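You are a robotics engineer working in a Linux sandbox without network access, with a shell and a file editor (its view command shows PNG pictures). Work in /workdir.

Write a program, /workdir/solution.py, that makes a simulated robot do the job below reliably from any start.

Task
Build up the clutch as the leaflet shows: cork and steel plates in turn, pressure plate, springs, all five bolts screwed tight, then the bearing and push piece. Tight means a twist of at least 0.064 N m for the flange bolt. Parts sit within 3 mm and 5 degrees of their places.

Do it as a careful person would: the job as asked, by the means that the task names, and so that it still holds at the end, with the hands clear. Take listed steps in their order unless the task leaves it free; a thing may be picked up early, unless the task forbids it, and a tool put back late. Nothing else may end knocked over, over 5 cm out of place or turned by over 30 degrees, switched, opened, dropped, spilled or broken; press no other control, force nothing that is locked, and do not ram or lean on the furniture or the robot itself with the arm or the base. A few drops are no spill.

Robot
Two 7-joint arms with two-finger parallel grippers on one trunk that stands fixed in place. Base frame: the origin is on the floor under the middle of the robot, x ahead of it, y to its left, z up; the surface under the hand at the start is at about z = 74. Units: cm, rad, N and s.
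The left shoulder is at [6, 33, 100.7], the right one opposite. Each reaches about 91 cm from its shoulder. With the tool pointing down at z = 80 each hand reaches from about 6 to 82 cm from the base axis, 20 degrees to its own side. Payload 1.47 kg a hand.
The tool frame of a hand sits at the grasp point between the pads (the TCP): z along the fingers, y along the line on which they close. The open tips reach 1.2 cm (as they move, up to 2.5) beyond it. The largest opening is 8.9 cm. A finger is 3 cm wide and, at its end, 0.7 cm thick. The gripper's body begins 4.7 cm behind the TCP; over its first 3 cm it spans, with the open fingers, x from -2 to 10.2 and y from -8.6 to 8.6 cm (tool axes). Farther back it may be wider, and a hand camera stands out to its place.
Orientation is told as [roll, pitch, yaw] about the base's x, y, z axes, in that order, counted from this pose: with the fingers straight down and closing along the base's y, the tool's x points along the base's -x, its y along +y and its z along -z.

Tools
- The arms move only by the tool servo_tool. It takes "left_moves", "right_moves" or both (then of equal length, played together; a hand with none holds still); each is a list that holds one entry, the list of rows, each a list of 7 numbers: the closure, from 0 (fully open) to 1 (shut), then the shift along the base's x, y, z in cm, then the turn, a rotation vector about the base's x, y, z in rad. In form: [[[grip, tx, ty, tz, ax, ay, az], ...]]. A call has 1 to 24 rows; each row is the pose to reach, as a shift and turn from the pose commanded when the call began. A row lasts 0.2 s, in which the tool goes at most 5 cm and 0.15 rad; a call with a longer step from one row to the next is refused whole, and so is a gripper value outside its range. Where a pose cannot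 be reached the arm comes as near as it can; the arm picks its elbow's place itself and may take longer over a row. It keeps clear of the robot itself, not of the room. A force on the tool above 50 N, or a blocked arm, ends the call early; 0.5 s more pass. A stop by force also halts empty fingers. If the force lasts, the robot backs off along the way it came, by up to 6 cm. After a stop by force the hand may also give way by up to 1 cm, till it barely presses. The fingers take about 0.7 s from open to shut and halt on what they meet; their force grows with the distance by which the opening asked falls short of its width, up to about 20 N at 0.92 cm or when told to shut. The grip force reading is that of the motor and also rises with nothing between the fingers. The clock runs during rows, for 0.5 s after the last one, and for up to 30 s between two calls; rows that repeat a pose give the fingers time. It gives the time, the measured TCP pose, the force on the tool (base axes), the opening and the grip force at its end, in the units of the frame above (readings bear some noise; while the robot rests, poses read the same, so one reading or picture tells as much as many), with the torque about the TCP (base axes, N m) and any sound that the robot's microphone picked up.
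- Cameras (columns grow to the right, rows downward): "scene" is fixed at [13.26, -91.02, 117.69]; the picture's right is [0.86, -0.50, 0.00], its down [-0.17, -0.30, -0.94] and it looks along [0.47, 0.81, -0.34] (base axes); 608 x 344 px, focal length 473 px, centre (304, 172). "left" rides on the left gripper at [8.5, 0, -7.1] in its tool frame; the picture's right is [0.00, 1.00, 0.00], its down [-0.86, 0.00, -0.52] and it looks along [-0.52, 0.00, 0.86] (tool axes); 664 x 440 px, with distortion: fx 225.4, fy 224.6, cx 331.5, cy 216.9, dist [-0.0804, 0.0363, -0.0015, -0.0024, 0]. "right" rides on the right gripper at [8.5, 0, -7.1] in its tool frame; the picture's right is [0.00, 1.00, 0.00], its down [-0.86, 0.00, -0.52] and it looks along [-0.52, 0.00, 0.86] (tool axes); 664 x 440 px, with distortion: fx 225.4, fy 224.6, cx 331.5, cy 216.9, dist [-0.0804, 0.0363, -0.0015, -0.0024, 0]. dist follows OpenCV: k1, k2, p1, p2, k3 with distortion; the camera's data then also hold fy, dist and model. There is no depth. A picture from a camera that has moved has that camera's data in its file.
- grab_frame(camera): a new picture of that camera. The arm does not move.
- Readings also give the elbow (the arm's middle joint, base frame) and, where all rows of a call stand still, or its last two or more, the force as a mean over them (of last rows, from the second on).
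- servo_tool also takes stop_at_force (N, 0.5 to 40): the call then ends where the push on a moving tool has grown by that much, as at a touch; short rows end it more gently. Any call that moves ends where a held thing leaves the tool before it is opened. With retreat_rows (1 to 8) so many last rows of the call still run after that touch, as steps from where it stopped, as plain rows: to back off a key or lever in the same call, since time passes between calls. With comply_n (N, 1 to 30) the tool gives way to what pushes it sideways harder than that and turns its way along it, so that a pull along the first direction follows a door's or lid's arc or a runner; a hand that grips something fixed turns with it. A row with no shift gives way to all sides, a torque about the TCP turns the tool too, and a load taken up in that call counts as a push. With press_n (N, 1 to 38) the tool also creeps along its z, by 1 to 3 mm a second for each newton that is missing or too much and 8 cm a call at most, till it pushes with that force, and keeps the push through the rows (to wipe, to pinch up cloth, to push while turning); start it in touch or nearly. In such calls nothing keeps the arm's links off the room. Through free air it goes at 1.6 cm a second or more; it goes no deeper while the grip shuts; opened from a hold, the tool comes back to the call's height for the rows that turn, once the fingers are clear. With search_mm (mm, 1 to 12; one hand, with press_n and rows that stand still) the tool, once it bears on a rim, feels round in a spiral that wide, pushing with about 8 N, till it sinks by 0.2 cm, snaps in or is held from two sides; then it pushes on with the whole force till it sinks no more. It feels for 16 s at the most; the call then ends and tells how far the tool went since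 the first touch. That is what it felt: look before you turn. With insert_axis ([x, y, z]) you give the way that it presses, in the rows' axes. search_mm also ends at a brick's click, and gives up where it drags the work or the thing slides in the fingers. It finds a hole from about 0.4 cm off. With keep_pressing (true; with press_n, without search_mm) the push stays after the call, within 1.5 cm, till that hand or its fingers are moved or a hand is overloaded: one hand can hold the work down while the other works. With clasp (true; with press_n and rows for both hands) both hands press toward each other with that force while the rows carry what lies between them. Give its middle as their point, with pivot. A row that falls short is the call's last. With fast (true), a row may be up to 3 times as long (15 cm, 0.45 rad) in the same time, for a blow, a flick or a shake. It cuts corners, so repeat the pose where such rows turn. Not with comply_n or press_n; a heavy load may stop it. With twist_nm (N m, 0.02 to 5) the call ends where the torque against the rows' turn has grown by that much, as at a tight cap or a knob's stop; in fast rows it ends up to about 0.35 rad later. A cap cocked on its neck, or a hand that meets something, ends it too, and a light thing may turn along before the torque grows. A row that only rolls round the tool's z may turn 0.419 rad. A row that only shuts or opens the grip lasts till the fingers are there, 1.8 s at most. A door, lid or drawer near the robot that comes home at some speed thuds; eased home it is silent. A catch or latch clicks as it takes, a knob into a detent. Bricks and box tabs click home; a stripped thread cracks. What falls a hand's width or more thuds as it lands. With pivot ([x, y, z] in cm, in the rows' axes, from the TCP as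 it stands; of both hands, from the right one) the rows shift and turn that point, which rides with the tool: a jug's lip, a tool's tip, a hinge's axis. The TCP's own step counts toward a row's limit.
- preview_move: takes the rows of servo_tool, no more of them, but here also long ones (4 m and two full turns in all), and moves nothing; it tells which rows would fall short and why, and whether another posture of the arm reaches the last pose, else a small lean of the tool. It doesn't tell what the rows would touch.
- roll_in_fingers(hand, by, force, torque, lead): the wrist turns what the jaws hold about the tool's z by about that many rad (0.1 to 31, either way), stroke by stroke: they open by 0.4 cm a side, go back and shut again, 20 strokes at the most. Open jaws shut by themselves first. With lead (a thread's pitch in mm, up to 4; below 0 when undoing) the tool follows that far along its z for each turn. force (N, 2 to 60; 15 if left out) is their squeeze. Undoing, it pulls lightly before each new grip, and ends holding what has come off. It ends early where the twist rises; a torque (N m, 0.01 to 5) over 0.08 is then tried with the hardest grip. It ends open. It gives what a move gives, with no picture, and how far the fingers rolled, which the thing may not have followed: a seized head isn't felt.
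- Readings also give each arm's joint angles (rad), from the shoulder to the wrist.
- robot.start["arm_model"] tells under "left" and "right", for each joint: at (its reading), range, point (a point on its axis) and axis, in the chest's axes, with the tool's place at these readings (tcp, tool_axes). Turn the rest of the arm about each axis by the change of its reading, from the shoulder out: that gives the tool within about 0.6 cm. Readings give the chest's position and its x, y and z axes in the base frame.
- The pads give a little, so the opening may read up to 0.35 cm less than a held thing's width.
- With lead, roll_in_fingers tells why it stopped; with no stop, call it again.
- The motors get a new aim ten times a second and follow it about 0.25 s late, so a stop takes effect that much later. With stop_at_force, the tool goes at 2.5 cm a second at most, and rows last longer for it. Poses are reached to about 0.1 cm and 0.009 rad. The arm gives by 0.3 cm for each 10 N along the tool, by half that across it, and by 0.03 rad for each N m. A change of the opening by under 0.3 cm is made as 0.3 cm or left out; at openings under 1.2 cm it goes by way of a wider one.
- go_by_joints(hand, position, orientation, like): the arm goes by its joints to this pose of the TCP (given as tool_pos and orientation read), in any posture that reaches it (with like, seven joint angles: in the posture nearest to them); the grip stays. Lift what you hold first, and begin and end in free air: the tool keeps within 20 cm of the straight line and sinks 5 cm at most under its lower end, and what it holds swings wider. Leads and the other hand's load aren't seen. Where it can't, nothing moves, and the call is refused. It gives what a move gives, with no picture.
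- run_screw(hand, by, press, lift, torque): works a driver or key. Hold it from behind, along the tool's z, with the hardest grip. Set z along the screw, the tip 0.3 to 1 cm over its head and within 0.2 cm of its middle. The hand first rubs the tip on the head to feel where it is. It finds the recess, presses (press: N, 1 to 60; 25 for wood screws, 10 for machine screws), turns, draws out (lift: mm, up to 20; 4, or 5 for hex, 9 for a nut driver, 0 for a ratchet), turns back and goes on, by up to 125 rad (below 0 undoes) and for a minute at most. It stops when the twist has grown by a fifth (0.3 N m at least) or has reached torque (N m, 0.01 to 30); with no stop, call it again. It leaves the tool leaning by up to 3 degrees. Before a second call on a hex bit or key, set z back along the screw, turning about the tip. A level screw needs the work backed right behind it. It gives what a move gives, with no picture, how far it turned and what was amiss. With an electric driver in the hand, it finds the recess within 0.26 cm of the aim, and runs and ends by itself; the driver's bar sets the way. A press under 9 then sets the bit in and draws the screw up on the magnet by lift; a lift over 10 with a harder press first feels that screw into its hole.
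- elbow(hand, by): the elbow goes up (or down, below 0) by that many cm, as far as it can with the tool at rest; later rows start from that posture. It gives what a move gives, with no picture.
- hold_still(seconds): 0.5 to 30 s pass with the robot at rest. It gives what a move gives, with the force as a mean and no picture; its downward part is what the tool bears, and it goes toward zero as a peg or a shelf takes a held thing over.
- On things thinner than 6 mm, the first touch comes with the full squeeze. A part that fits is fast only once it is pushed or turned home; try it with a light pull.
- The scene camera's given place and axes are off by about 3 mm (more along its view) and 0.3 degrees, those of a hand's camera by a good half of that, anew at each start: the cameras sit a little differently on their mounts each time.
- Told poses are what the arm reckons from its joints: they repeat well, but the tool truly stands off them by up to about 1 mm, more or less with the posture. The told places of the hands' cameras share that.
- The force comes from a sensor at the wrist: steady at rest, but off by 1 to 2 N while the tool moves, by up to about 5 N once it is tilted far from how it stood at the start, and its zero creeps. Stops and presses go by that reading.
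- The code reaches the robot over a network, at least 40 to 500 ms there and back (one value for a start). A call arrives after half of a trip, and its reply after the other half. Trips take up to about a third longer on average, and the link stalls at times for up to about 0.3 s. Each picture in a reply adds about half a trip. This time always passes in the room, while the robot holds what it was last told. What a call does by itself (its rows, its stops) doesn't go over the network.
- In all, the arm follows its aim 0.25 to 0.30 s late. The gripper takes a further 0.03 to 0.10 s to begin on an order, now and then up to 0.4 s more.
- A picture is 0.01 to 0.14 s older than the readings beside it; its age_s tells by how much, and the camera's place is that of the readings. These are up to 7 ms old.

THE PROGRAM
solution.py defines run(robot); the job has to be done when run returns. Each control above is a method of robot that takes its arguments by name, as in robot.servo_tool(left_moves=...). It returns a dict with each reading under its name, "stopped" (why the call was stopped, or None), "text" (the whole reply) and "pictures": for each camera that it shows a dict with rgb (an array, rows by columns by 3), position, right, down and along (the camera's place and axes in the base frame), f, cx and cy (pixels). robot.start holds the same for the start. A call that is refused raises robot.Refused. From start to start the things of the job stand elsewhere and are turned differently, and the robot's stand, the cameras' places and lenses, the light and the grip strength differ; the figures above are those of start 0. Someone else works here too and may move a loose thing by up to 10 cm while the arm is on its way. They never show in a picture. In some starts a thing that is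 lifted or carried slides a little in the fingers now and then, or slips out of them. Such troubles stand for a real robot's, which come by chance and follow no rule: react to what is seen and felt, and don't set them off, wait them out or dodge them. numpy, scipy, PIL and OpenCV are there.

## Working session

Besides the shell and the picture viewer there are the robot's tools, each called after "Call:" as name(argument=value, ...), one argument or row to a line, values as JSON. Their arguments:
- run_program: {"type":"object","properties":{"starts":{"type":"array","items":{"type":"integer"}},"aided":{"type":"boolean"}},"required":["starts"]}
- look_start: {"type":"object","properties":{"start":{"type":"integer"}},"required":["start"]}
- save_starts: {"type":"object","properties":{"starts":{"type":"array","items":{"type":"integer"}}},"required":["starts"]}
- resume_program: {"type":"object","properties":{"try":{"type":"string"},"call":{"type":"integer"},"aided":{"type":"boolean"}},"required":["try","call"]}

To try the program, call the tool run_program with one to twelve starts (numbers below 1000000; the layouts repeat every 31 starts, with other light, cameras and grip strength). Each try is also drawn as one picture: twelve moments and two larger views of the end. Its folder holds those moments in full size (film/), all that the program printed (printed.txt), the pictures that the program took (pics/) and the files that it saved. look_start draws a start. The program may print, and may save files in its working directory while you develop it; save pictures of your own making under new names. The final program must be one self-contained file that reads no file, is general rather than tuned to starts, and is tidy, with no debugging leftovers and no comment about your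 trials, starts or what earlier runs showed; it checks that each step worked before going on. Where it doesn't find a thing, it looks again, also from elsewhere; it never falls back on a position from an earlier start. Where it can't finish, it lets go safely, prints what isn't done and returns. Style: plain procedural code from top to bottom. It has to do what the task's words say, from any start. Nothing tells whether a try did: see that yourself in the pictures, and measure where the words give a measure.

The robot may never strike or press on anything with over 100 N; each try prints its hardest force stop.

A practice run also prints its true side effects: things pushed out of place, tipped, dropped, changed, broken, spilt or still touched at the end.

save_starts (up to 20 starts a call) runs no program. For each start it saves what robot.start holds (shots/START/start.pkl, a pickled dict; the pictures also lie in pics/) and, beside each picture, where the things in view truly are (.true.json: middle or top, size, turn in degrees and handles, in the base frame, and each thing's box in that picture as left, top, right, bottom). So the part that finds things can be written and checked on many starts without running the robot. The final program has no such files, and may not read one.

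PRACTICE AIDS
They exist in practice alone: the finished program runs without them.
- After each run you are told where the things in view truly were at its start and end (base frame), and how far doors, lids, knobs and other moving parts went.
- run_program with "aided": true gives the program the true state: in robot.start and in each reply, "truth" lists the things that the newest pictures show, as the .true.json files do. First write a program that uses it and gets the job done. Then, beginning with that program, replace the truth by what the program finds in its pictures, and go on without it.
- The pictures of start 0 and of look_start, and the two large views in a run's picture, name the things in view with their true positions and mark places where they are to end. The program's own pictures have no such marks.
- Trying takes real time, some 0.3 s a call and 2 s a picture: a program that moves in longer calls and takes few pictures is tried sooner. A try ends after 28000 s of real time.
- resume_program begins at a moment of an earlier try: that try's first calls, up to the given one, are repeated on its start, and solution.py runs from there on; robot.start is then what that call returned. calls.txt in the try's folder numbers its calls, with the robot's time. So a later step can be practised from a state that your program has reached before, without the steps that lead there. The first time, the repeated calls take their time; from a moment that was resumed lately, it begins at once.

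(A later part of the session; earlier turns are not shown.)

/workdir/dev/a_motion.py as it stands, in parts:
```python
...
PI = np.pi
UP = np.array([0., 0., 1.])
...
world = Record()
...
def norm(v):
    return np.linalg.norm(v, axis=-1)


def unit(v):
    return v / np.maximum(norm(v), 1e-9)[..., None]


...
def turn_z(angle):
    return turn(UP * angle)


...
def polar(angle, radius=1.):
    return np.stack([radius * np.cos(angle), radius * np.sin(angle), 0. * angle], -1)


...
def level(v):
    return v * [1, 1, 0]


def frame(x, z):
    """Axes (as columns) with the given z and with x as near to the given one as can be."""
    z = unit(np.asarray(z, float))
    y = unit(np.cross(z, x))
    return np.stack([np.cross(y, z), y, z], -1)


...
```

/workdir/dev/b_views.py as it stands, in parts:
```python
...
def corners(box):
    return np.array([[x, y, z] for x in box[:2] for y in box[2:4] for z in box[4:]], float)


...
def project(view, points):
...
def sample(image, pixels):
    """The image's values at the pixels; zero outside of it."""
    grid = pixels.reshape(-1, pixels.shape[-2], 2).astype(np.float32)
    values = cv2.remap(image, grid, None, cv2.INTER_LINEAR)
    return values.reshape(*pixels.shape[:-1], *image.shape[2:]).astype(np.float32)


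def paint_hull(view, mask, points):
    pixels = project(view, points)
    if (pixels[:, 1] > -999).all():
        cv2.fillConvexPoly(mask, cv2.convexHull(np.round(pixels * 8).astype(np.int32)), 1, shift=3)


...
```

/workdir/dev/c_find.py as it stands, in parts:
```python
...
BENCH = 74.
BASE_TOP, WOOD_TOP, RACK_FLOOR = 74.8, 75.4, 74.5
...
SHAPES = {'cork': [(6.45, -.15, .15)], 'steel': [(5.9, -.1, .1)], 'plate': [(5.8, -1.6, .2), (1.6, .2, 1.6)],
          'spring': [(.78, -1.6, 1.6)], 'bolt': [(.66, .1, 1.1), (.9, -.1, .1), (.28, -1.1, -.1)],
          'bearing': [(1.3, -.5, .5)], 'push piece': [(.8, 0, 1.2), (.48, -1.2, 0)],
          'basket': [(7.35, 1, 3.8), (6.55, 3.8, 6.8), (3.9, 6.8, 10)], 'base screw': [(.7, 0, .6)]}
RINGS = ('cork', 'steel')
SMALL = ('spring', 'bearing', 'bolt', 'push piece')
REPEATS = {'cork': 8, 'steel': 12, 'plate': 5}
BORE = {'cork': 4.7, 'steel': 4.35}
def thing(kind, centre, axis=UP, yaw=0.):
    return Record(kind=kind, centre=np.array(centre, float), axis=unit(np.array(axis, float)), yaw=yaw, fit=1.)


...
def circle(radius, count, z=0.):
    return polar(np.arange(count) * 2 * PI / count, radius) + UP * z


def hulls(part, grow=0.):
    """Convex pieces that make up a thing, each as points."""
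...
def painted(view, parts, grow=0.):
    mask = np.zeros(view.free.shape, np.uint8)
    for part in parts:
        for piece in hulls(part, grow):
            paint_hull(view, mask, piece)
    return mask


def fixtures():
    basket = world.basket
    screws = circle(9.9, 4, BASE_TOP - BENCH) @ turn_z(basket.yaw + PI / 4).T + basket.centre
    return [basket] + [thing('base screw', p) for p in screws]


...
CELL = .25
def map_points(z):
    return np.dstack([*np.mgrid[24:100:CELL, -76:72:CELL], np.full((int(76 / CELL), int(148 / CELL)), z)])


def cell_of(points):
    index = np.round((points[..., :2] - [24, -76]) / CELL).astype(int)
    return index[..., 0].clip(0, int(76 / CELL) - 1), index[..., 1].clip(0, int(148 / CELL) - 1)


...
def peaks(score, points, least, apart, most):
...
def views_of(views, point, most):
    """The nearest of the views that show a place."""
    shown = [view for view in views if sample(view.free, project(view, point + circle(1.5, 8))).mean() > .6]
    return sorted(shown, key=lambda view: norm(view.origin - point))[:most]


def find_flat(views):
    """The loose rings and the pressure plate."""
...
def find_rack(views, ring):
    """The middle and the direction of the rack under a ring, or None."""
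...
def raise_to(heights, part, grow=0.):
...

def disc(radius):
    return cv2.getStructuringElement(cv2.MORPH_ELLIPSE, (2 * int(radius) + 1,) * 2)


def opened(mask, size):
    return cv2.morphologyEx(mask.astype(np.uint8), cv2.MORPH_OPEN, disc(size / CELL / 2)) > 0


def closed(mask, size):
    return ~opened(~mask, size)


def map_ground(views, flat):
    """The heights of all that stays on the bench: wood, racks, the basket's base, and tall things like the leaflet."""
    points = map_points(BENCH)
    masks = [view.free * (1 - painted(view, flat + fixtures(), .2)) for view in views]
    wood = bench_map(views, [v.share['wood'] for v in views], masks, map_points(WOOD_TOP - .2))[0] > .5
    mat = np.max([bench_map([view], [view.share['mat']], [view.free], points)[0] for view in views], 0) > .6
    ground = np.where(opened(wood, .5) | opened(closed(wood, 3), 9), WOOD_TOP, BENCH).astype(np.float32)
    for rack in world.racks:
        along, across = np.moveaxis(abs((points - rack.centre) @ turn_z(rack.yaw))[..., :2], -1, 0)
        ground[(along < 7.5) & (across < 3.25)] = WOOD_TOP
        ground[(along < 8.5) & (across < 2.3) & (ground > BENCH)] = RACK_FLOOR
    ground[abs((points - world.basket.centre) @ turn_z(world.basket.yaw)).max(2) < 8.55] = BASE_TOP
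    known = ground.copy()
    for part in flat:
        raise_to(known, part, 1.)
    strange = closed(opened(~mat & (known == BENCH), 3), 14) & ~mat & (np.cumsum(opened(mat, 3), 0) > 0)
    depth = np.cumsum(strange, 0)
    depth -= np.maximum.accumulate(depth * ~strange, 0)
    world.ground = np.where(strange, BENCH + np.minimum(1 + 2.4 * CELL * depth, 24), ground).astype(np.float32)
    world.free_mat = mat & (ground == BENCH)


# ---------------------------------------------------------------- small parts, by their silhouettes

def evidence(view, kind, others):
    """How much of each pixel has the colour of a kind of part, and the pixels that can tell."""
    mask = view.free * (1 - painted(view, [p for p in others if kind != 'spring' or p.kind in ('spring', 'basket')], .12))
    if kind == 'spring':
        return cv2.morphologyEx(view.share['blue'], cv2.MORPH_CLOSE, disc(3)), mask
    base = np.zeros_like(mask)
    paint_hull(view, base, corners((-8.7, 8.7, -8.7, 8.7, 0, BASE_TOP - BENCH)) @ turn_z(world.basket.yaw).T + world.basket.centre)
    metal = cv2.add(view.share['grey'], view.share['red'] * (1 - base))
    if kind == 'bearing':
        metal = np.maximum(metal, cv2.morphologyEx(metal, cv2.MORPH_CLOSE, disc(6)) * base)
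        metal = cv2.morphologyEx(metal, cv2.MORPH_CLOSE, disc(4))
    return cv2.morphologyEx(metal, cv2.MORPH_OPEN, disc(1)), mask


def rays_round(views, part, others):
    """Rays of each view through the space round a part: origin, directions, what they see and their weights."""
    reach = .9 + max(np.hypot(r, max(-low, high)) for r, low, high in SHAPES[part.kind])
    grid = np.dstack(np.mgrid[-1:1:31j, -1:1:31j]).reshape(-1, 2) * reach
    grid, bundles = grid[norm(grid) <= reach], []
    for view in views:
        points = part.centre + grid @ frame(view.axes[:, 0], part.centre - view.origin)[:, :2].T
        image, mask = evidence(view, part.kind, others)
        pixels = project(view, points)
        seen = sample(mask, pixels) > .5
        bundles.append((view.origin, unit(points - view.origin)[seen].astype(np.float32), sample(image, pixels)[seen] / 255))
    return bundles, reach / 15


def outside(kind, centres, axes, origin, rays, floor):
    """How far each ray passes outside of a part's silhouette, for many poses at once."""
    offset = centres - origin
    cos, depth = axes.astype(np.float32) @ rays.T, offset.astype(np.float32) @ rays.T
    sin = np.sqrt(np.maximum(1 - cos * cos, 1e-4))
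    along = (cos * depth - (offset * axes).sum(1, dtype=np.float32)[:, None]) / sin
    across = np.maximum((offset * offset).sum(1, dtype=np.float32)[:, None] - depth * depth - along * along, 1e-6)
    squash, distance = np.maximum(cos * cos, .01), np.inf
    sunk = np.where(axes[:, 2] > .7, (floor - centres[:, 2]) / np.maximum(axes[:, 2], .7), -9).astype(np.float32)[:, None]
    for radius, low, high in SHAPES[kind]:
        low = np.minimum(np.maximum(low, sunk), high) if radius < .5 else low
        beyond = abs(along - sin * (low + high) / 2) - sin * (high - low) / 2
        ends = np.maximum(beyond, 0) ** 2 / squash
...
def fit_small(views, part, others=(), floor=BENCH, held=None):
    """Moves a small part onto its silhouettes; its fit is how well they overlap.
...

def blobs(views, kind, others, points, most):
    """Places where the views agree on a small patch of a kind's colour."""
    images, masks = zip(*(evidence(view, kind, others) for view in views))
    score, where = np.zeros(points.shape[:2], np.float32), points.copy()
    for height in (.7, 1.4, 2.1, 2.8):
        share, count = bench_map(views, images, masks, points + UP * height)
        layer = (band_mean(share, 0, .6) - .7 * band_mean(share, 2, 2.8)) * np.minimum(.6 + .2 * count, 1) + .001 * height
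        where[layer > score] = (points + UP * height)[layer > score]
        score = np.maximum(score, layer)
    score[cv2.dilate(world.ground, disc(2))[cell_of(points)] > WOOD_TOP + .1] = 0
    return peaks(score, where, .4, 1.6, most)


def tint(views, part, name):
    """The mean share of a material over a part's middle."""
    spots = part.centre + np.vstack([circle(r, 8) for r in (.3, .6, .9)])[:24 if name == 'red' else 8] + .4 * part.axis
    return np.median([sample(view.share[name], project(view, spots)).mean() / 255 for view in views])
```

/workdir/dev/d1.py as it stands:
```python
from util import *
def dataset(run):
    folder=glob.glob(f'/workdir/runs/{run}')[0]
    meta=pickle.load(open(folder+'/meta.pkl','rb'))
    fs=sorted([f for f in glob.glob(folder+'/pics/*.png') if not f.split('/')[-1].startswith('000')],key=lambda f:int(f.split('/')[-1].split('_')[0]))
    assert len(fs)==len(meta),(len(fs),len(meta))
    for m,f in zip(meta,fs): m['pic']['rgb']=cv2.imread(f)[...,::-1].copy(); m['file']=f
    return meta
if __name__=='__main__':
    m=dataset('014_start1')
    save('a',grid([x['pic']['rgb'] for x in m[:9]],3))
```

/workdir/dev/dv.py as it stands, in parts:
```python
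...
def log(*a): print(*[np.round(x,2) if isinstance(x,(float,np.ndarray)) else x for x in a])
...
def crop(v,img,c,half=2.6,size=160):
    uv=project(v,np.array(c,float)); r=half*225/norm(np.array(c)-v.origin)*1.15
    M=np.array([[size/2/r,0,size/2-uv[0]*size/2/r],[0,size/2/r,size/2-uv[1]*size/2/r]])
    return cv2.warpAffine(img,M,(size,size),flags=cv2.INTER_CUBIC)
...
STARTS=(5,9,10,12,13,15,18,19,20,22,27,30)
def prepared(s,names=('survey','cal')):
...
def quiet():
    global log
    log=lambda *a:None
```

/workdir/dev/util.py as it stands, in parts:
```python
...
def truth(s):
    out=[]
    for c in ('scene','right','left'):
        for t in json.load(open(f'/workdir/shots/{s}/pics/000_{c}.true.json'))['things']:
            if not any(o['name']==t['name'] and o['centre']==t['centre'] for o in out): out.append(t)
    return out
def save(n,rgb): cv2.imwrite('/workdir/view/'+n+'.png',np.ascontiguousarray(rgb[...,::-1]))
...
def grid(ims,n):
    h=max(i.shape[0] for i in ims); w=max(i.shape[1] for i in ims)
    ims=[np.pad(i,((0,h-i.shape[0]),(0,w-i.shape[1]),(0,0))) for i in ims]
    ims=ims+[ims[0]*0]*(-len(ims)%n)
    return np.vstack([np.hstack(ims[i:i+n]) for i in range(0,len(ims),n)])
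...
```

```bash
cd /workdir/dev; cat > t14.py <<'EOF'
from dv import *
import sys,collections
quiet(); ims=[]; rng=np.random.default_rng(0); R=collections.defaultdict(list)
def draw(v,p,others):
    img,mask=evidence(v,p.kind,others); out=[]
    for src in (v.rgb,np.dstack([img,img,np.maximum(img,(1-mask)*160)])):
        im=crop(v,src,p.centre,2.8,110); uv=project(v,p.centre); r=2.8*225/norm(p.centre-v.origin)*1.15
        for h in hulls(p): cv2.polylines(im,[cv2.convexHull(np.round(((project(v,h)-uv)*55/r+55)*8).astype(np.int32))],True,(255,0,0),1,cv2.LINE_AA,3)
        out.append(im)
    return out
if __name__=='__main__':
  for s in STARTS:
    V,T=prepared(s,None); S=[v for v in V if v.name=='survey']
    F=find_flat(S)
    world.racks=[r for r in (find_rack(views_of(S,p.centre,3),p) for p in F if p.kind in RINGS) if r]
    map_ground(S,F); others=F+fixtures()
    for t in T:
        W=[v for v in V if v.name=='close %s %s'%(t['name'],t['centre'])]
        if len(W)<2: continue
        p=fit_small(W,thing(t['kind'],np.array(t['centre'])+rng.normal(0,.25,3)),others,world.ground[cell_of(np.array(t['centre']))])
        tilt=np.degrees(np.arccos(p.axis[2])); tt=t['tilt']
        if p.kind in('spring','bearing'): tilt,tt=min(tilt,180-tilt),min(tt,180-tt)
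        e=np.r_[p.centre-t['centre'],tilt-tt,p.fit]; R[p.kind,tt>20].append(e)
        if norm(e[:3])>.3 or abs(e[3])>9:
            print(s,p.kind,t['centre'],t['tilt'],e)
            for v in W: ims+=draw(v,p,others)
  for k,E in R.items(): print(k,len(E),'med',np.median(E,0),'mad',np.median(abs(E-np.median(E,0)),0)*1.5)
  save('a',grid(ims[:96],12))
EOF
python t14.py
```

```text
5 spring [50.9, 25.7, 75.2] 90 [  0.04   0.04  -0.19 -11.35   0.7 ]
5 bearing [76.1, 34.7, 74.5] 0 [ 0.04  0.07  0.22 20.77  0.91]
5 push piece [82.0, 1.0, 75.4] 0 [-0.13  0.43  0.24 44.79  0.71]
9 bearing [59.2, -30.0, 76.1] 0 [ 0.6   0.34  1.05 61.35  0.71]
9 push piece [52.0, -13.8, 75.2] 0 [ 0.31  0.14 -0.09  9.17  0.75]
10 push piece [77.0, -4.0, 75.4] 0 [-0.26  0.31  0.22 27.69  0.75]
10 bolt [69.0, 8.0, 75.5] 0 [  0.07   0.05   0.38 159.78   0.8 ]
12 bearing [66.9, -7.5, 75.3] 116 [ -0.59   0.09   0.21 -38.99   0.71]
12 push piece [77.0, -19.0, 75.4] 0 [-0.09 -0.08  0.16 26.38  0.73]
13 bearing [64.4, 16.1, 75.3] 90 [  0.11   0.01  -0.04 -12.     0.83]
15 bearing [83.1, 16.9, 74.5] 180 [-0.05  0.09  0.42 28.31  0.89]
15 push piece [82.0, -14.0, 75.4] 0 [ 0.17 -0.08  0.21 35.98  0.76]
15 bolt [63.0, -18.7, 75.4] 90 [-0.03  0.11 -0.18 12.05  0.73]
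18 spring [44.9, 6.4, 75.7] 109 [  0.     0.06   0.01 -17.74   0.69]
18 bearing [37.6, 10.4, 75.3] 90 [  0.35   0.1    0.11 -16.13   0.72]
19 bearing [77.0, 8.8, 75.2] 49 [ -0.06   0.12   0.06 -10.5    0.86]
19 push piece [77.0, -19.0, 75.4] 0 [-0.   -0.22  0.15 32.05  0.77]
20 bearing [41.3, -17.5, 74.5] 0 [-0.05  0.13  0.22 25.55  0.9 ]
20 bolt [58.0, -1.0, 74.9] 108 [  0.43   0.2   -0.43 -65.45   0.7 ]
22 spring [52.2, 34.9, 75.2] 90 [  0.03   0.02  -0.03 -30.35   0.72]
22 bearing [81.1, -24.7, 74.5] 0 [-0.09  0.02  0.23 19.52  0.9 ]
22 push piece [76.2, -4.0, 75.4] 0 [-0.01 -0.01  0.22 18.45  0.74]
27 spring [68.4, 26.6, 74.7] 90 [ 0.1   0.07  0.01 -9.47  0.87]
27 spring [83.6, -21.9, 75.2] 90 [  0.04   0.07  -0.17 -15.82   0.69]
27 push piece [61.4, 24.2, 75.2] 0 [-0.05 -0.2  -0.3  21.76  0.79]
27 bolt [51.3, 8.9, 74.8] 56 [  0.12   0.08  -0.08 -10.98   0.81]
30 spring [74.6, 30.8, 75.2] 90 [ -0.04   0.14  -0.12 -24.85   0.72]
30 spring [69.6, -10.0, 75.5] 90 [  0.17   0.     0.05 -11.72   0.81]
30 bearing [46.3, 4.7, 74.5] 0 [ 0.13  0.09  0.26 25.48  0.89]
('spring', False) 44 med [-0.    0.09 -0.02  2.12  0.83] mad [0.07 0.06 0.1  0.61 0.02]
('spring', True) 16 med [ 0.04  0.07 -0.02 -5.88  0.84] mad [0.07 0.09 0.04 6.56 0.06]
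('bearing', False) 7 med [ 0.04  0.09  0.23 25.48  0.89] mad [0.13 0.07 0.04 7.07 0.01]
('push piece', False) 12 med [-0.01 -0.02  0.03 20.11  0.75] mad [ 0.1   0.18  0.27 18.11  0.02]
('bolt', True) 12 med [ 0.05  0.1  -0.05  0.86  0.78] mad [0.1  0.09 0.09 8.16 0.02]
('bearing', True) 5 med [ -0.01   0.09   0.06 -12.     0.83] mad [0.19 0.02 0.07 6.2  0.04]
('bolt', False) 6 med [0.01 0.05 0.08 7.   0.78] mad [0.09 0.08 0.09 4.06 0.03]
```

View /workdir/view/a.png

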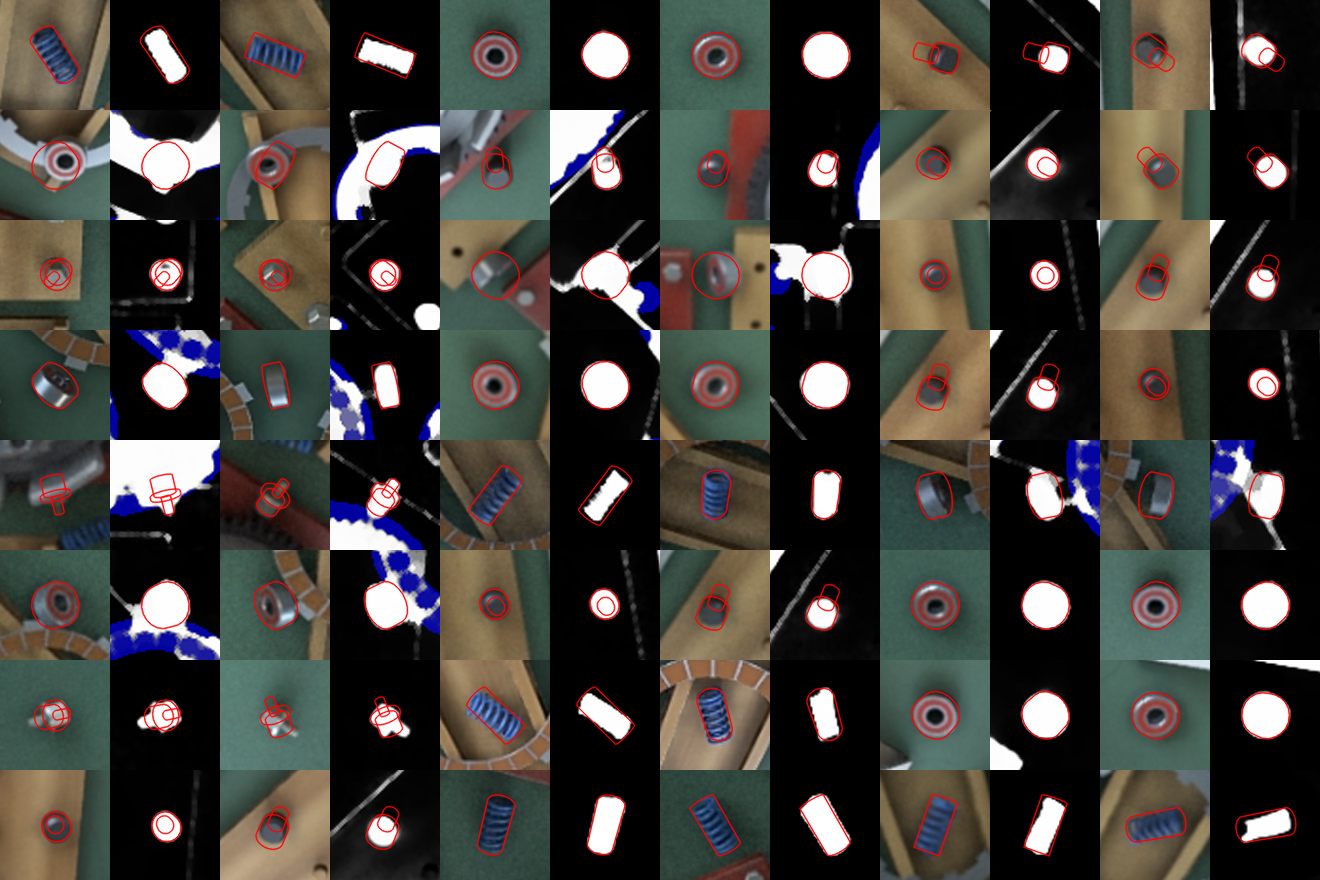

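```bash
cd /workdir/dev; python - <<'EOF'
s=open('c_find.py').read()
a=s.index("def evidence("); b=s.index("def blobs(")
s=s[:a]+'''def evidence(view, kind, others):
    """How much of each pixel has the colour of a kind of part, and the pixels that can tell."""
    alike = [part for part in others if kind != 'spring' or part.kind in ('spring', 'basket')]
    mask = view.free * (1 - painted(view, alike, .12))
    if kind == 'spring':
        return cv2.morphologyEx(view.share['blue'], cv2.MORPH_CLOSE, disc(3)), mask
    base = np.zeros_like(mask)
    paint_hull(view, base, corners((-8.8, 8.8, -8.8, 8.8, 0, BASE_TOP - BENCH)) @ turn_z(world.basket.yaw).T + world.basket.centre)
    mat, wood, red = (cv2.dilate(view.share[name], disc(2)) for name in ('mat', 'wood', 'red'))
    seams = np.maximum(np.minimum(mat, np.maximum(wood, red * base)), np.minimum(wood, red * base))
    seal = view.share['red'] * (1 - base)
    metal = cv2.morphologyEx(cv2.subtract(cv2.add(view.share['grey'], seal), seams), cv2.MORPH_OPEN, disc(1))
    if kind == 'bearing':
        metal = np.maximum(metal, cv2.morphologyEx(metal * mask, cv2.MORPH_CLOSE, disc(4)) * base)
        mask = np.maximum(mask, cv2.dilate(opened(seal > 200, .5).astype(np.uint8), disc(2)) * view.free)
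    return metal, mask


def rays_round(views, part, others):
    """For each view its origin, rays through the space round a part, and what they see; and the rays' spacing."""
    reach = .9 + max(np.hypot(r, max(-low, high)) for r, low, high in SHAPES[part.kind])
    grid = np.dstack(np.mgrid[-1:1:35j, -1:1:35j]).reshape(-1, 2) * reach
    grid, bundles = grid[norm(grid) <= reach], []
    for view in views:
        points = part.centre + grid @ frame(view.axes[:, 0], part.centre - view.origin)[:, :2].T
        image, mask = evidence(view, part.kind, others)
        pixels = project(view, points)
        seen = sample(mask, pixels) > .5
        bundles.append((view.origin, unit(points - view.origin)[seen].astype(np.float32), sample(image, pixels)[seen] / 255))
    return bundles, reach / 17


def outside(shape, centres, axes, origin, rays):
    """How far each ray passes outside of a shape's silhouette, for many poses at once."""
    offset, axes = (centres - origin).astype(np.float32), axes.astype(np.float32)
    cos, depth = axes @ rays.T, offset @ rays.T
    sin = np.sqrt(np.maximum(1 - cos * cos, 1e-4))
    along = (cos * depth - (offset * axes).sum(1)[:, None]) / sin
    across = np.maximum((offset * offset).sum(1)[:, None] - depth * depth - along * along, 1e-6)
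    squash, distance = np.maximum(cos * cos, .01), np.inf
    for radius, low, high in shape:
        beyond = abs(along - sin * (low + high) / 2) - sin * (high - low) / 2
        ends = np.maximum(beyond, 0) ** 2 / squash
        size = np.sqrt(ends + across)
        edge = (size - radius) * size / np.sqrt(ends / squash + across)
        distance = np.minimum(distance, np.maximum(edge, beyond - radius * np.sqrt(squash)))
    return distance


def lowest(shape, centres, axes):
    sin = norm(axes[..., :2])
    return centres[..., 2] + np.min([end * axes[..., 2] - r * sin for r, low, high in shape for end in (low, high)], 0)


def match_silhouettes(bundles, spacing, shape, centre, axes, prior):
    """Gauss-Newton steps from several axes at once. Returns the best one's cost, centre, axis and overlap."""
    seen = np.concatenate([bundle[2] for bundle in bundles])

    def distances(centres, axes):
        return np.hstack([outside(shape, centres, axes, origin, rays) for origin, rays, _ in bundles])

    def misfit(sizes, axes, softness):
        cover = .5 - .5 * np.tanh((distances(sizes[:, :3], axes) - sizes[:, 3:]) / (2 * softness))
        return np.hstack([(cover - seen) * spacing * 8, prior(sizes[:, :3], axes), 8 * sizes[:, 3:]])

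    sizes, nudge = np.tile([*centre, 0], (len(axes), 1)), np.vstack([np.zeros(6), .02 * np.eye(6)])
    for softness, keep in zip((.2, .2, .15, .12, .1, .08, .06, .06, .06, .06), (16, 12, 8, 5, 4, 3, 2, 2, 1, 1)):
        across = np.array([frame([.6, .7, .4], axis)[:, :2].T for axis in axes])
        errors = misfit((sizes[:, None] + nudge[:, :4]).reshape(-1, 4),
                        unit(axes[:, None] + nudge[:, 4:] @ across).reshape(-1, 3), softness).reshape(len(axes), 7, -1)
        slopes, costs = (errors[:, 1:] - errors[:, :1]) / .02, (errors[:, 0] ** 2).sum(1)
        steps = np.linalg.solve(slopes @ slopes.transpose(0, 2, 1) + 2 * np.eye(6), -slopes @ errors[:, 0, :, None])[..., 0]
        steps, best = steps.clip(-.4, .4), np.argsort(costs)[:keep]
        sizes, axes = (sizes + steps[:, :4])[best], unit(axes + (steps[:, None, 4:] @ across)[:, 0])[best]
    distance = distances(sizes[:, :3], axes)[0] - sizes[0, 3].clip(-.12, .12)
    overlap = seen[distance < 0].sum() / (np.maximum(distance < 0, seen)[distance < .7].sum() + .3 / spacing ** 2)
    return costs.min(), sizes[0, :3], axes[0], float(overlap)


def fit_small(views, part, others):
    """Moves a loose small part onto its silhouettes, preferring the attitudes in which it would rest."""
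    bundles, spacing = rays_round(views, part, others)
    shape, start = SHAPES[part.kind], part.centre
    floor = world.ground[cell_of(start + circle(1.2, 8))].min()
    standing, lying = UP[None], polar(np.arange(8) * PI / 4)
    tilts = [(None, np.vstack([part.axis, unit(lying), unit(lying[::2] + UP), unit(lying[::2] - UP)])), (0., standing)]
    tilts += [(LYING_TILT[part.kind], lying)] + [(PI, -standing)] * (part.kind in HEADED)
    results = []
    for tilt, axes in tilts:
        socketed = tilt == 0 and part.kind in HEADED and floor > WOOD_TOP - .1
        shown = shape[:-1] if socketed else shape

        def prior(centres, axes):
            lean = 0 * axes if tilt is None else axes - unit(level(axes)) * np.sin(tilt) - UP * np.cos(tilt)
            sunk = np.minimum(lowest(shown, centres, axes) - floor + .05, 0)
            return np.hstack([.7 * (centres - start), 30 * lean, 12 * sunk[:, None]])

        cost, *found = match_silhouettes(bundles, spacing, shown, start, axes, prior)
        results.append((cost * 1.25 + 1 if tilt is None else cost, *found))
    world.results = results  #D
    _, part.centre, part.axis, part.fit = min(results, key=lambda result: result[0])
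    if part.kind not in HEADED and part.axis[2] < 0:
        part.axis = -part.axis
    return part


'''+s[b:]
s=s.replace("REPEATS = {","HEADED = ('bolt', 'push piece')\nLYING_TILT = {'spring': PI / 2, 'bearing': PI / 2, 'bolt': 1.885, 'push piece': PI / 2}\nREPEATS = {")
open('c_find.py','w').write(s)
s=open('t14.py').read()
s=s.replace(",others,world.ground[cell_of(np.array(t['centre']))])",",others)").replace("t['tilt'],e)","t['tilt'],e,np.array([r[0] for r in world.results]),round(np.degrees(np.arccos(world.results[0][2][2]))))")
open('t14.py','w').write(s)
EOF
time python t14.py
```

```text
9 bearing [59.2, -30.0, 76.1] 0 [0.13 0.3  0.31 0.5  0.84] [41.95 35.81 38.76] 165
12 push piece [77.0, -19.0, 75.4] 0 [-0.15  0.21  0.15  0.31  0.76] [69.98  8.89 60.34 21.8 ] 55
15 bearing [83.1, 16.9, 74.5] 180 [-0.05  0.08  0.4  22.21  0.88] [24.18 25.59 80.  ] 158
15 bolt [63.0, -18.7, 75.4] 90 [-0.03  0.1  -0.11 17.59  0.66] [23.87 31.59 19.42 35.43] 100
27 push piece [61.4, 24.2, 75.2] 0 [-0.1  -0.28 -0.02 35.73  0.77] [ 6.66 10.76 26.25 22.03] 36
('spring', False) 44 med [-0.    0.1  -0.02  1.36  0.87] mad [0.08 0.06 0.05 0.46 0.01]
('spring', True) 16 med [ 0.02  0.06  0.   -0.36  0.85] mad [0.07 0.09 0.05 0.34 0.04]
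('bearing', False) 7 med [0.05 0.08 0.2  0.23 0.85] mad [0.13 0.04 0.07 0.15 0.02]
('push piece', False) 12 med [-0.03  0.11  0.05  0.68  0.75] mad [0.1  0.09 0.11 0.77 0.03]
('bolt', True) 12 med [ 0.02  0.08 -0.01  0.22  0.77] mad [0.08 0.08 0.04 0.85 0.02]
('bearing', True) 5 med [ 0.01  0.09  0.07 -1.8   0.83] mad [0.07 0.02 0.04 0.55 0.05]
('bolt', False) 6 med [0.   0.04 0.05 0.48 0.79] mad [0.06 0.1  0.04 0.32 0.03]
real	0m43.016s
user	0m45.348s
sys	0m0.809s
```

View /workdir/view/a.png

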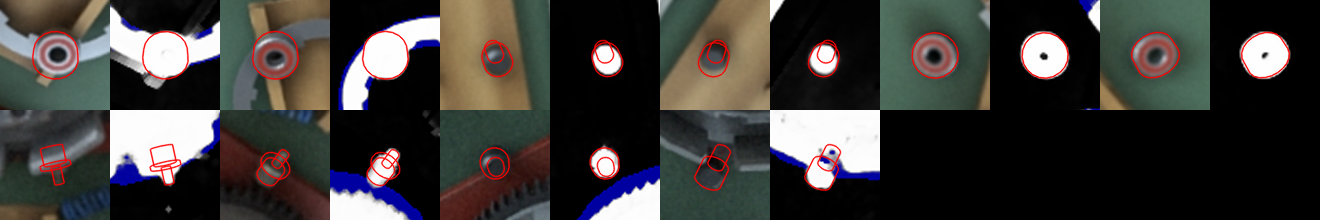

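```bash
cd /workdir/dev; python - <<'EOF'
s=open('c_find.py').read()
s=s.replace("""    floor = world.ground[cell_of(start + circle(1.2, 8))].min()
""","""    around = heights(others)[cell_of(start + np.array([circle(r, 16) for r in (0, .4, .8, 1.2, 1.6, 2.)]))]
    floor, may_lean = around[:4].min(), np.ptp(around) > .15
""")
s=s.replace("results.append((cost * 1.25 + 1 if tilt is None else cost, *found))","results.append((cost if tilt is not None else cost * 1.3 + 2 if may_lean else cost * 2 + 5, *found))")
s=s.replace("def disc(radius):",'''def heights(parts):
    """The ground's heights with these things on it."""
    result = world.ground.copy()
    for part in parts:
        raise_to(result, part)
    return result


def disc(radius):''')
s=s.replace("    world.free_mat = mat & (ground == BENCH)\n","""    world.free_mat = mat & (ground == BENCH)
    world.bench = cv2.erode((closed(opened(mat, 1) | (known > BENCH), 6) & ~strange).astype(np.uint8), disc(1 / CELL)) > 0
""")
s=s.replace("    score[cv2.dilate(world.ground, disc(2))[cell_of(points)] > WOOD_TOP + .1] = 0\n    return peaks(score, where, .4, 1.6, most)","    return peaks(score * world.bench[cell_of(points)], where, .4, 1.6, most)")
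a=s.index("def tint(")
s=s[:a]+'''def tint(views, part, name, radius):
    """The share of a material round a part's middle, as most views show it."""
    spots = [part.centre + .45 * part.axis + circle(radius, 12) @ frame(view.axes[:, 0], part.centre - view.origin).T for view in views]
    return float(np.median([sample(view.share[name], project(view, p)).mean() / 255 for view, p in zip(views, spots)]))


def identify(views, centre, kinds, others):
    """The small part of one of these kinds that best explains a patch."""
    parts = [fit_small(views, thing(kind, centre), others) for kind in kinds]
    for part in parts:
        part.dark = tint(views, part, 'dark', .3)
        part.fit += {'bolt': -.25 * max(part.dark - .5, 0), 'push piece': -.25 * max(.7 - part.dark, 0), 'spring': 0,
                     'bearing': .1 * min(tint(views, part, 'red', .85), .5) - .05}[part.kind]
    world.tried = parts  #D
    return max(parts, key=lambda part: part.fit)


def find_small(views, others, points):
    """The loose small parts over some points of the bench."""
    found = []
    for kinds in (('spring',), ('bolt', 'push piece', 'bearing')):
        for value, centre in blobs(views, kinds[0], others + found, points, 14):
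            near = views_of(views, centre, 4)
            if near and all(norm(centre - other.centre) > 1.2 for other in found):
                part = identify(near, centre, kinds, others + found)
                log('  small', part.kind, value, part.centre, part.axis, part.dark, np.array([p.fit for p in world.tried]))  #D
                if part.fit > .5 and all(norm(part.centre - other.centre) > 1.1 for other in found):
                    found.append(part)
    return found
'''
open('c_find.py','w').write(s)
EOF
cat > t13.py <<'EOF'
from dv import *
from t14 import draw
import sys
quiet(); ims=[]
for s in (map(int,sys.argv[1:]) if sys.argv[1:] else STARTS):
    V,T=prepared(s); S=[v for v in V if v.name=='survey']
    F=find_flat(S)
    world.racks=[r for r in (find_rack(views_of(S,p.centre,3),p) for p in F if p.kind in RINGS) if r]
    map_ground(S,F); others=F+fixtures()
    t=time.time(); P=find_small(S,others,map_points(BENCH)); t=time.time()-t
    print(s,len(F),'%.0fs'%t,' | '.join(k[:3]+' '+' '.join('%d'%(100*p.fit)+('/%d'%(10*p.dark) if k!='spring' else '') for p in P if p.kind==k) for k in SMALL))
    for tr in T:
        if tr['kind'] in SMALL:
            b=min(P,key=lambda p:norm(p.centre-tr['centre']))
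            if b.kind!=tr['kind'] or norm(b.centre-tr['centre'])>.6: print('   MISS',tr['kind'],tr['centre'],tr['tilt'],b.kind,b.centre)
    for p in P:
        if p.fit<.66:
            print('   low',len(ims)//2,p.kind,p.centre,p.axis,round(p.fit,2)); ims+=draw(views_of(S,p.centre,4)[0],p,others)
save('a',grid(ims[:96],12))
EOF
time python t13.py
```

```text
5 8 7s spr 86 81 85 86 77 | bea 83/5 50/8 65/2 | bol 78/1 79/1 78/1 80/2 80/2 | pus 72/9
   low 0 bearing [63.54 73.12 77.  ] [0.25 0.97 0.06] 0.5
   low 1 bearing [94.4  27.51 77.09] [-0.15 -0.65  0.75] 0.66
9 8 6s spr 75 86 83 80 75 | bea 77/7 79/0 55/0 | bol 74/4 73/0 75/2 68/2 80/1 53/0 | pus 62/9
   low 2 push piece [ 52.1  -13.66  75.46] [-0.04  0.03  1.  ] 0.62
   low 3 bolt [84.91 45.9  74.9 ] [ 0.51 -0.78 -0.35] 0.54
   low 4 bearing [85.29 40.33 75.65] [0.99 0.14 0.01] 0.55
10 9 6s spr 86 86 85 82 82 | bea 86/5 61/8 56/6 56/0 | bol 77/0 71/6 77/0 69/0 75/0 | pus 66/7 50/8
   low 5 bearing [55.01 72.39 75.35] [0.87 0.49 0.  ] 0.62
   low 6 push piece [67.44 73.11 75.81] [-0.01  0.03  1.  ] 0.51
   low 7 bearing [45.94 36.3  77.63] [0.44 0.9  0.  ] 0.57
   low 8 bearing [ 94.03 -17.93  77.32] [-0.18  0.98  0.04] 0.57
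12 8 6s spr 84 81 82 79 85 | bea 85/7 76/0 60/7 62/1 | bol 77/2 62/4 68/1 63/1 58/0 | pus 69/7
   MISS bolt [33.1, -7.0, 74.9] 108 spring [ 47.06 -15.84  75.57]
   low 9 bolt [ 52.   -25.19  74.98] [ 0.95  0.01 -0.31] 0.62
   low 10 bolt [ 68.9  -18.86  75.53] [-0.01  0.    1.  ] 0.63
   low 11 bolt [79.98 46.22 74.96] [ 0.01 -0.02 -1.  ] 0.58
   low 12 bearing [60.67 65.11 78.26] [-0.05  0.03  1.  ] 0.61
   low 13 bearing [79.45 48.9  76.09] [ 0.99 -0.13  0.07] 0.63
13 8 6s spr 84 80 87 83 82 | bea 78/2 51/1 76/0 | bol 75/0 77/5 75/0 75/1 54/1 79/0 | pus 60/8 62/6
   low 14 push piece [ 47.32 -18.99  75.37] [-0.02  0.01  1.  ] 0.61
   low 15 bolt [ 68.82 -18.78  76.19] [ 0.82 -0.42 -0.39] 0.54
   low 16 push piece [52.63 72.04 77.65] [ 0.21 -0.98  0.  ] 0.63Traceback (most recent call last):
  File "/workdir/dev/t13.py", line 18, in <module>
    print('   low',len(ims)//2,p.kind,p.centre,p.axis,round(p.fit,2)); ims+=draw(views_of(S,p.centre,4)[0],p,others)
                                                                                 ~~~~~~~~~~~~~~~~~~~~~~^^^
IndexError: list index out of range

real	0m46.021s
user	0m47.143s
sys	0m0.466s
```

View /workdir/view/a.png

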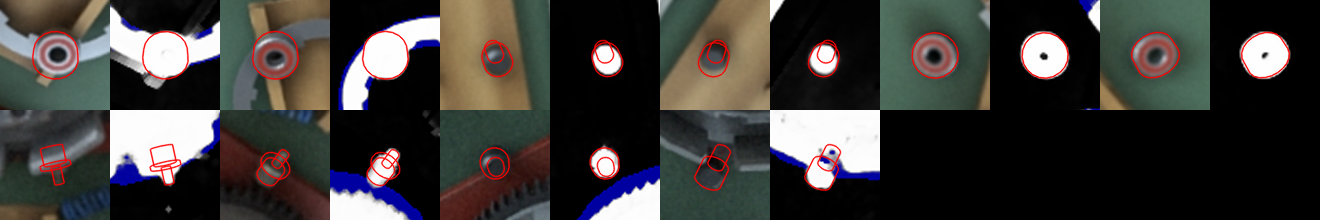

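```bash
cd /workdir/dev; python - <<'EOF'
s=open('c_find.py').read()
s=s.replace("""    world.results = results  #D
    _, part.centre, part.axis, part.fit = min(results, key=lambda result: result[0])
""","""    world.results = results  #D
    _, part.centre, part.axis, part.fit = min(results, key=lambda result: result[0])
    afloat = lowest(shape, part.centre, part.axis) - min(around.max(), WOOD_TOP + .4 if floor < WOOD_TOP + 1 else 99)
    part.fit -= .3 * max(afloat - .4, 0)
""")
s=s.replace("if near and all(","if near and all(")
open('c_find.py','w').write(s)
s=open('t13.py').read()
s=s.replace("if p.fit<.66:","if (p.fit<.62 or p.kind=='bearing' and min(norm(p.centre-t['centre']) for t in T)>1) and views_of(S,p.centre,4):").replace("round(p.fit,2))","round(p.fit,2),len(views_of(S,p.centre,4)))").replace("p.centre,p.axis,","p.centre-level(world.basket.centre),")
open('t13.py','w').write(s)
EOF
time python t13.py
```

```text
5 8 6s spr 86 81 85 86 77 | bea 83/5 65/2 | bol 78/1 79/1 78/1 80/2 80/2 | pus 72/9
   low 0 bearing [32.77 22.38 77.09] 0.66 2
9 8 6s spr 75 86 83 80 75 | bea 77/7 79/0 55/0 | bol 74/4 73/0 75/2 68/2 80/1 53/0 | pus 62/9
   low 1 bolt [23.33 60.74 74.9 ] 0.54 2
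   low 2 bearing [23.41 57.97 75.68] 0.79 2
   low 3 bearing [23.71 55.18 75.65] 0.55 2
10 9 6s spr 86 86 85 82 82 | bea 86/5 61/8 56/0 | bol 77/0 71/6 77/0 69/0 75/0 | pus 66/7 50/8
   low 4 bearing [-1.47 72.37 75.35] 0.62 2
   low 5 push piece [10.96 73.08 75.81] 0.51 2
   low 6 bearing [ 37.55 -17.95  77.32] 0.57 2
12 8 6s spr 84 81 82 79 85 | bea 85/7 76/0 62/1 | bol 77/2 62/4 68/1 63/1 58/0 | pus 69/7
   MISS bolt [33.1, -7.0, 74.9] 108 spring [ 47.06 -15.84  75.57]
   low 7 bolt [23.62 61.13 74.96] 0.58 2
   low 8 bearing [23.55 58.35 75.64] 0.77 2
   low 9 bearing [23.08 63.8  76.09] 0.63 1
13 8 6s spr 84 80 87 83 82 | bea 78/2 54/6 51/1 76/0 | bol 75/0 77/5 75/0 75/1 54/1 79/0 | pus 60/8
   low 10 push piece [-9.25 -4.13 75.37] 0.61 3
   low 11 bolt [12.25 -3.91 76.19] 0.54 4
   low 12 bearing [-3.83 87.09 77.35] 0.55 1
   low 13 bearing [23.26 61.86 75.19] 0.51 2
   low 14 bearing [23.86 57.66 75.5 ] 0.76 2
15 8 7s spr 80 88 80 86 79 | bea 82/6 53/0 52/0 50/1 | bol 79/0 73/2 75/2 78/0 | pus 65/7 67/8
   MISS bolt [63.0, -18.7, 75.4] 90 push piece [ 63.09 -18.51  75.51]
   low 15 bearing [23.77 55.17 75.77] 0.53 2
   low 16 bearing [ 25.5  -19.93  76.06] 0.52 3
   low 17 bearing [22.28 62.29 77.19] 0.51 1
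18 8 6s spr 86 77 87 83 73 | bea 68/3 69/0 64/1 60/1 | bol 78/0 76/2 74/1 69/1 80/0 58/0 59/0 | pus 66/9
   low 18 bolt [23.66 60.56 74.78] 0.59 2
   low 19 bolt [-16.23  31.04  76.44] 0.59 2
   low 20 bearing [23.03 57.84 76.93] 0.69 2
   low 21 bearing [-17.81  30.79  75.77] 0.64 2
   low 22 bearing [-12.53  26.74  76.88] 0.6 2
19 8 6s spr 85 87 86 86 84 | bea 81/5 56/1 54/3 | bol 80/0 77/1 75/3 65/3 52/0 82/0 | pus 71/8 56/8
   low 23 bolt [12.18 -3.77 76.19] 0.53 4
   low 24 bearing [23.38 61.49 75.23] 0.56 2
   low 25 bearing [ -5.6  -40.1   75.52] 0.55 2
   low 26 push piece [-11.59  41.35  76.02] 0.57 2
20 8 6s spr 84 78 86 87 79 | bea 77/6 74/0 52/0 | bol 74/5 76/2 73/1 74/3 57/0 | pus 68/6 71/9
   low 27 bolt [23.61 60.91 74.85] 0.57 2
   low 28 bearing [23.55 58.51 75.31] 0.74 2
   low 29 bearing [-11.59  28.18  76.98] 0.53 3
22 8 6s spr 86 83 77 81 84 | bea 82/7 53/1 68/0 | bol 75/5 78/2 79/0 72/0 77/1 | pus 77/9
   low 30 bearing [22.95 63.21 76.72] 0.54 1
   low 31 bearing [23.81 66.38 75.25] 0.68 1
27 8 6s spr 82 80 86 83 80 | bea 82/6 78/0 | bol 78/0 76/0 79/0 65/0 | pus 74/8 77/8
   MISS bolt [64.0, 5.4, 74.9] 108 push piece [64.19  5.45 75.04]
   low 32 bearing [32.83 53.72 76.76] 0.79 1
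30 8 6s spr 85 87 83 87 79 | bea 81/5 68/0 | bol 79/3 78/3 75/4 76/6 81/1 61/0 | pus 75/8
   low 33 bearing [ 32.97 -21.6   77.45] 0.69 2
   low 34 bolt [34.48 20.97 76.12] 0.61 2
real	1m48.787s
user	1m51.252s
sys	0m1.457s
```

View /workdir/view/a.png

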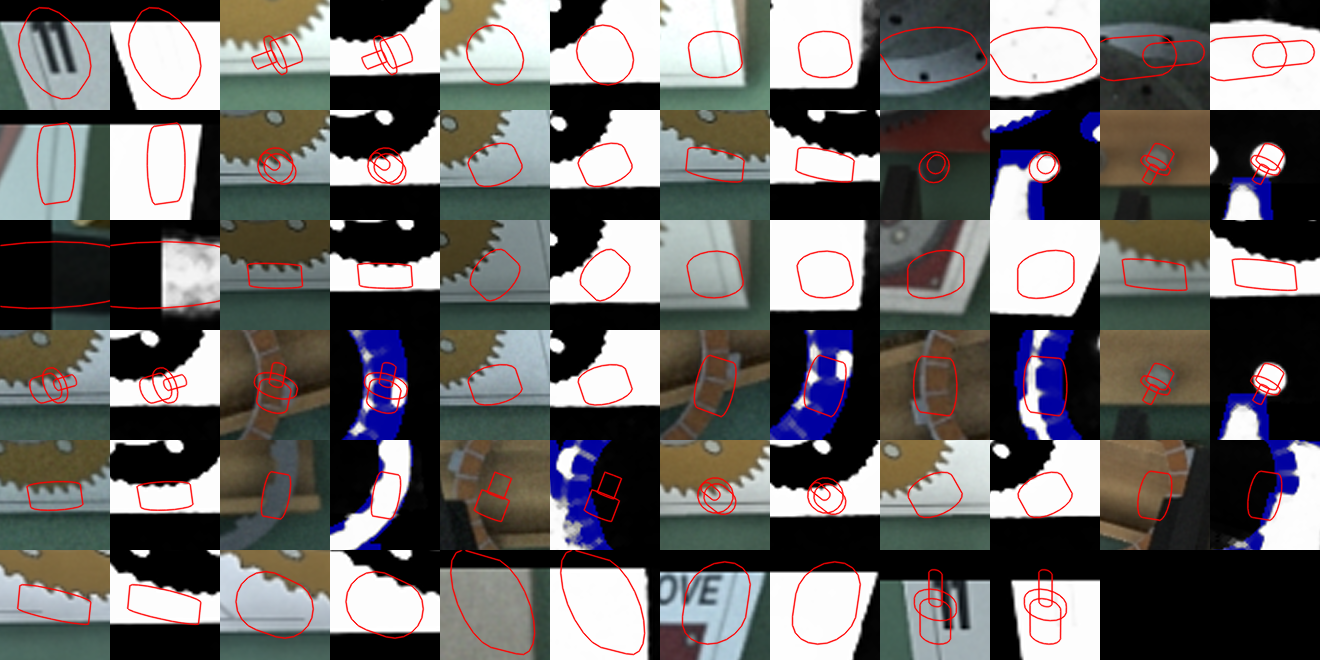

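```bash
cd /workdir/dev
python - <<'EOF'
from util import *
m=0
for s in range(31):
    try: T=truth(s)
    except Exception as e: continue
    print(s,[(t['name'][-4:],t['centre'][:2]) for t in T if abs(t['centre'][1])>48 or t['centre'][0]>84 or t['centre'][0]<37],end='; ')
EOF
echo; cat e5.py | cut -c1-220; grep -h -A3 "search\|felt" ../runs/013_start0/log.txt | cut -c1-300 | head -20
```

```text
0 []; 1 [('late', [49.8, -51.5]), ('late', [77.2, -52.4]), ('ring', [70.2, -48.8])]; 2 [('late', [53.9, -56.7]), ('late', [71.3, -55.0])]; 3 []; 4 []; 5 []; 6 []; 7 []; 8 []; 9 [('late', [58.9, -50.3]), ('late', [76.8, -50.6]), ('bolt', [90.1, 14.0])]; 10 []; 11 [('late', [55.9, -51.7]), ('late', [71.9, -52.5])]; 12 [('late', [55.5, -50.0]), ('late', [72.3, -53.0]), ('bolt', [33.1, -7.0])]; 13 [('late', [55.6, -51.8]), ('late', [78.1, -51.0]), ('ring', [78.7, -48.3])]; 14 []; 15 []; 16 [('late', [49.1, -50.5]), ('late', [70.8, -53.0])]; 17 []; 18 [('late', [50.8, -51.0]), ('late', [76.6, -51.7]), ('ring', [84.7, -52.6])]; 19 [('late', [53.0, -50.6]), ('late', [71.3, -51.2])]; 20 [('late', [49.8, -50.6]), ('late', [78.2, -49.8]), ('ring', [48.9, -49.8])]; 21 [('late', [50.8, -51.5]), ('late', [73.4, -52.7])]; 22 []; 23 [('late', [50.7, -51.4]), ('late', [77.1, -49.8])]; 24 []; 25 []; 26 []; 27 [('late', [54.1, 53.5]), ('late', [76.5, 50.0])]; 28 [('late', [56.2, -50.0]), ('late', [83.3, -51.2])]; 29 [('late', [60.5, -50.0]), ('late', [79.2, -49.8])]; 30 []; 
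C=np.array([56.5,0,0])
def tr(n):
    log('   ',[(t['centre'],t['yaw'],t['tilt']) for t in S['truth'] if n in t['name'] and t['centre'][2]>78])
def frame(x,z):
    z=np.array(z,float)/np.linalg.norm(z); x=np.array(x,float); x=x-z*(x@z); x/=np.linalg.norm(x); return np.stack([x,np.cross(z,x),z],1)
def handover(kind,c,d,edge,tipz,side,reach,gapB,bx):
    # c centre, d unit axis pointing from free end to held end
    A,B='left','right'
    dh=np.array([d[0],d[1],0]); dh/=np.linalg.norm(dh)
    R=frame(side*dh,-UP); p=np.array([*(c+dh*(edge+1.5))[:2],tipz+2.53])
    go(A,p+UP*3,R,2.6,safe=88); shot(A,'over'); move(A,p,R,step=1); fine(A,p,R); shot(A,'at'); move(A,gap=0); st(A,'shut')
    p1,R1=pose(A); rel=R1.T@(c-p1); dl=R1.T@d
    move(A,p+UP*14,R); shot(A,'held'); tr(kind)
    ang=np.arccos(dl[2])/2
    w=np.array([0,-np.sin(ang),-np.cos(ang)]); u=np.array([0,np.sin(ang),-np.cos(ang)])
    RA=frame(side*u,w); H=np.array([42,0,92.])
    RB=frame([bx,0,0],u)
    travel(A,H-RA@rel,RA); fine(A,H-RA@rel,RA); st(A,'A')
    travel(B,H-u*(2.5+8),RB); move(B,gap=gapB); st(B,'B')
    pA,RA=pose(A); H=pA+RA@rel; log('H',H,RA@dl,u)
    r=move(B,H-u*(2.5+3),RB,step=2); extra(r); shot(B,'3'); tr(kind)
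    pB=H+u*(reach-2.53)
    r=move(B,pB-u*1.2,RB,step=1); extra(r); shot(B,'1'); shot(A,'1')
    r=move(B,pB,RB,step=.3,stop_at_force=4); extra(r); st(B,'in'); shot(B,'in'); tr(kind)
    r=move(B,gap=0); st(B,'shut'); st(A,'A'); shot(B,'both'); tr(kind)
    r=move(A,gap=2.4); extra(r); st(B,'B'); r=move(A,pose(A)[0]-w*8); shot(B,'got'); tr(kind)
    travel(A,[42,30,97],rz(1.2)@R0)
    travel(B,[42,-10,92],R0); shot(B,'up'); tr(kind); st(B,'B')
def run(robot):
    init(robot)
    travel('right',[42,-30,97],rz(-1.2)@R0)
    a=np.radians(167); t=np.radians(18)
    handover('bolt',np.array([45.2,-5,74.9]),-pol(a,np.cos(t))+UP*np.sin(t),.45,74.65,-1,-.3,2.6,-1)
    h='right'; P=C+pol(np.radians(216),2.9); p2=P+UP*87.3; R=R0
    go(h,p2,R); fine(h,p2,R); st(h,'hover'); shot(h,'hover'); tr('bolt')
    move(h,p2-UP*2,R,step=.1,stop_at_force=3); st(h,'down'); shot(h,'down'); tr('bolt')
    move(h,gap=2.2); shot(h,'free'); tr('bolt'); move(h,p2+UP*5)
    travel('right',[42,-30,97],rz(-1.2)@R0)
    a=np.radians(-158)
    look('left',[45.1,16,74.7],16,name='spring')
380 search [56.43, -0.36, 85.67] [0.024, 0.009, -1.246] gap 1.6 20.0 F [0.1, 0.8, 0.7] [0.0, -0.03, -0.01]
380    TRUTH push piece [56.4, -0.2, 82.8] 49.0 3 [81.6, 84.1]
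380    TRUTH release bearing [56.5, -0.2, 82.3] -179.0 178 [81.8, 82.9]
383    TRUTH push piece [56.4, -0.2, 82.8] 49.0 0 [81.6, 84.0]
--
414 search [54.14, -1.66, 86.05] [0.025, -0.004, -0.943] gap 1.2 19.8 F [0.9, 0.6, 0.8] [-0.03, 0.04, 0.0]
414     ['the right tool went since the first touch: [-0.04, -0.03, -0.02]', 'stopped in row 5 (right hand): it sank and bears again, or is held from two sides; the commanded pose is now the measured one']
414     []
422 off [-1.440e-01 -4.500e-02  8.718e+01]
--
429 search [54.18, -1.65, 86.39] [0.0, -0.002, -0.941] gap 1.2 20.3 F [-0.2, 0.1, 0.8] [0.0, -0.03, 0.01]
429     ['the right tool went since the first touch: [0.11, 0.02, -0.37]', 'stopped in row 5 (right hand): it sank and bears again, or is held from two sides; the commanded pose is now the measured one']
429     []
431   stopped stopped in row 1 (right hand): the held thing left the tool; the commanded pose is now the measured one
--
456 search [53.55, -1.73, 86.82] [0.007, 0.002, -0.955] gap 0.0 16.8 F [1.8, -1.6, 5.8] [-0.03, -0.06, -0.01]
456     ['the right tool went since the first touch: [-0.69, 0.22, 0.0]']
456     []
462 off [ 0.256  0.215 87.22 ]
--
```

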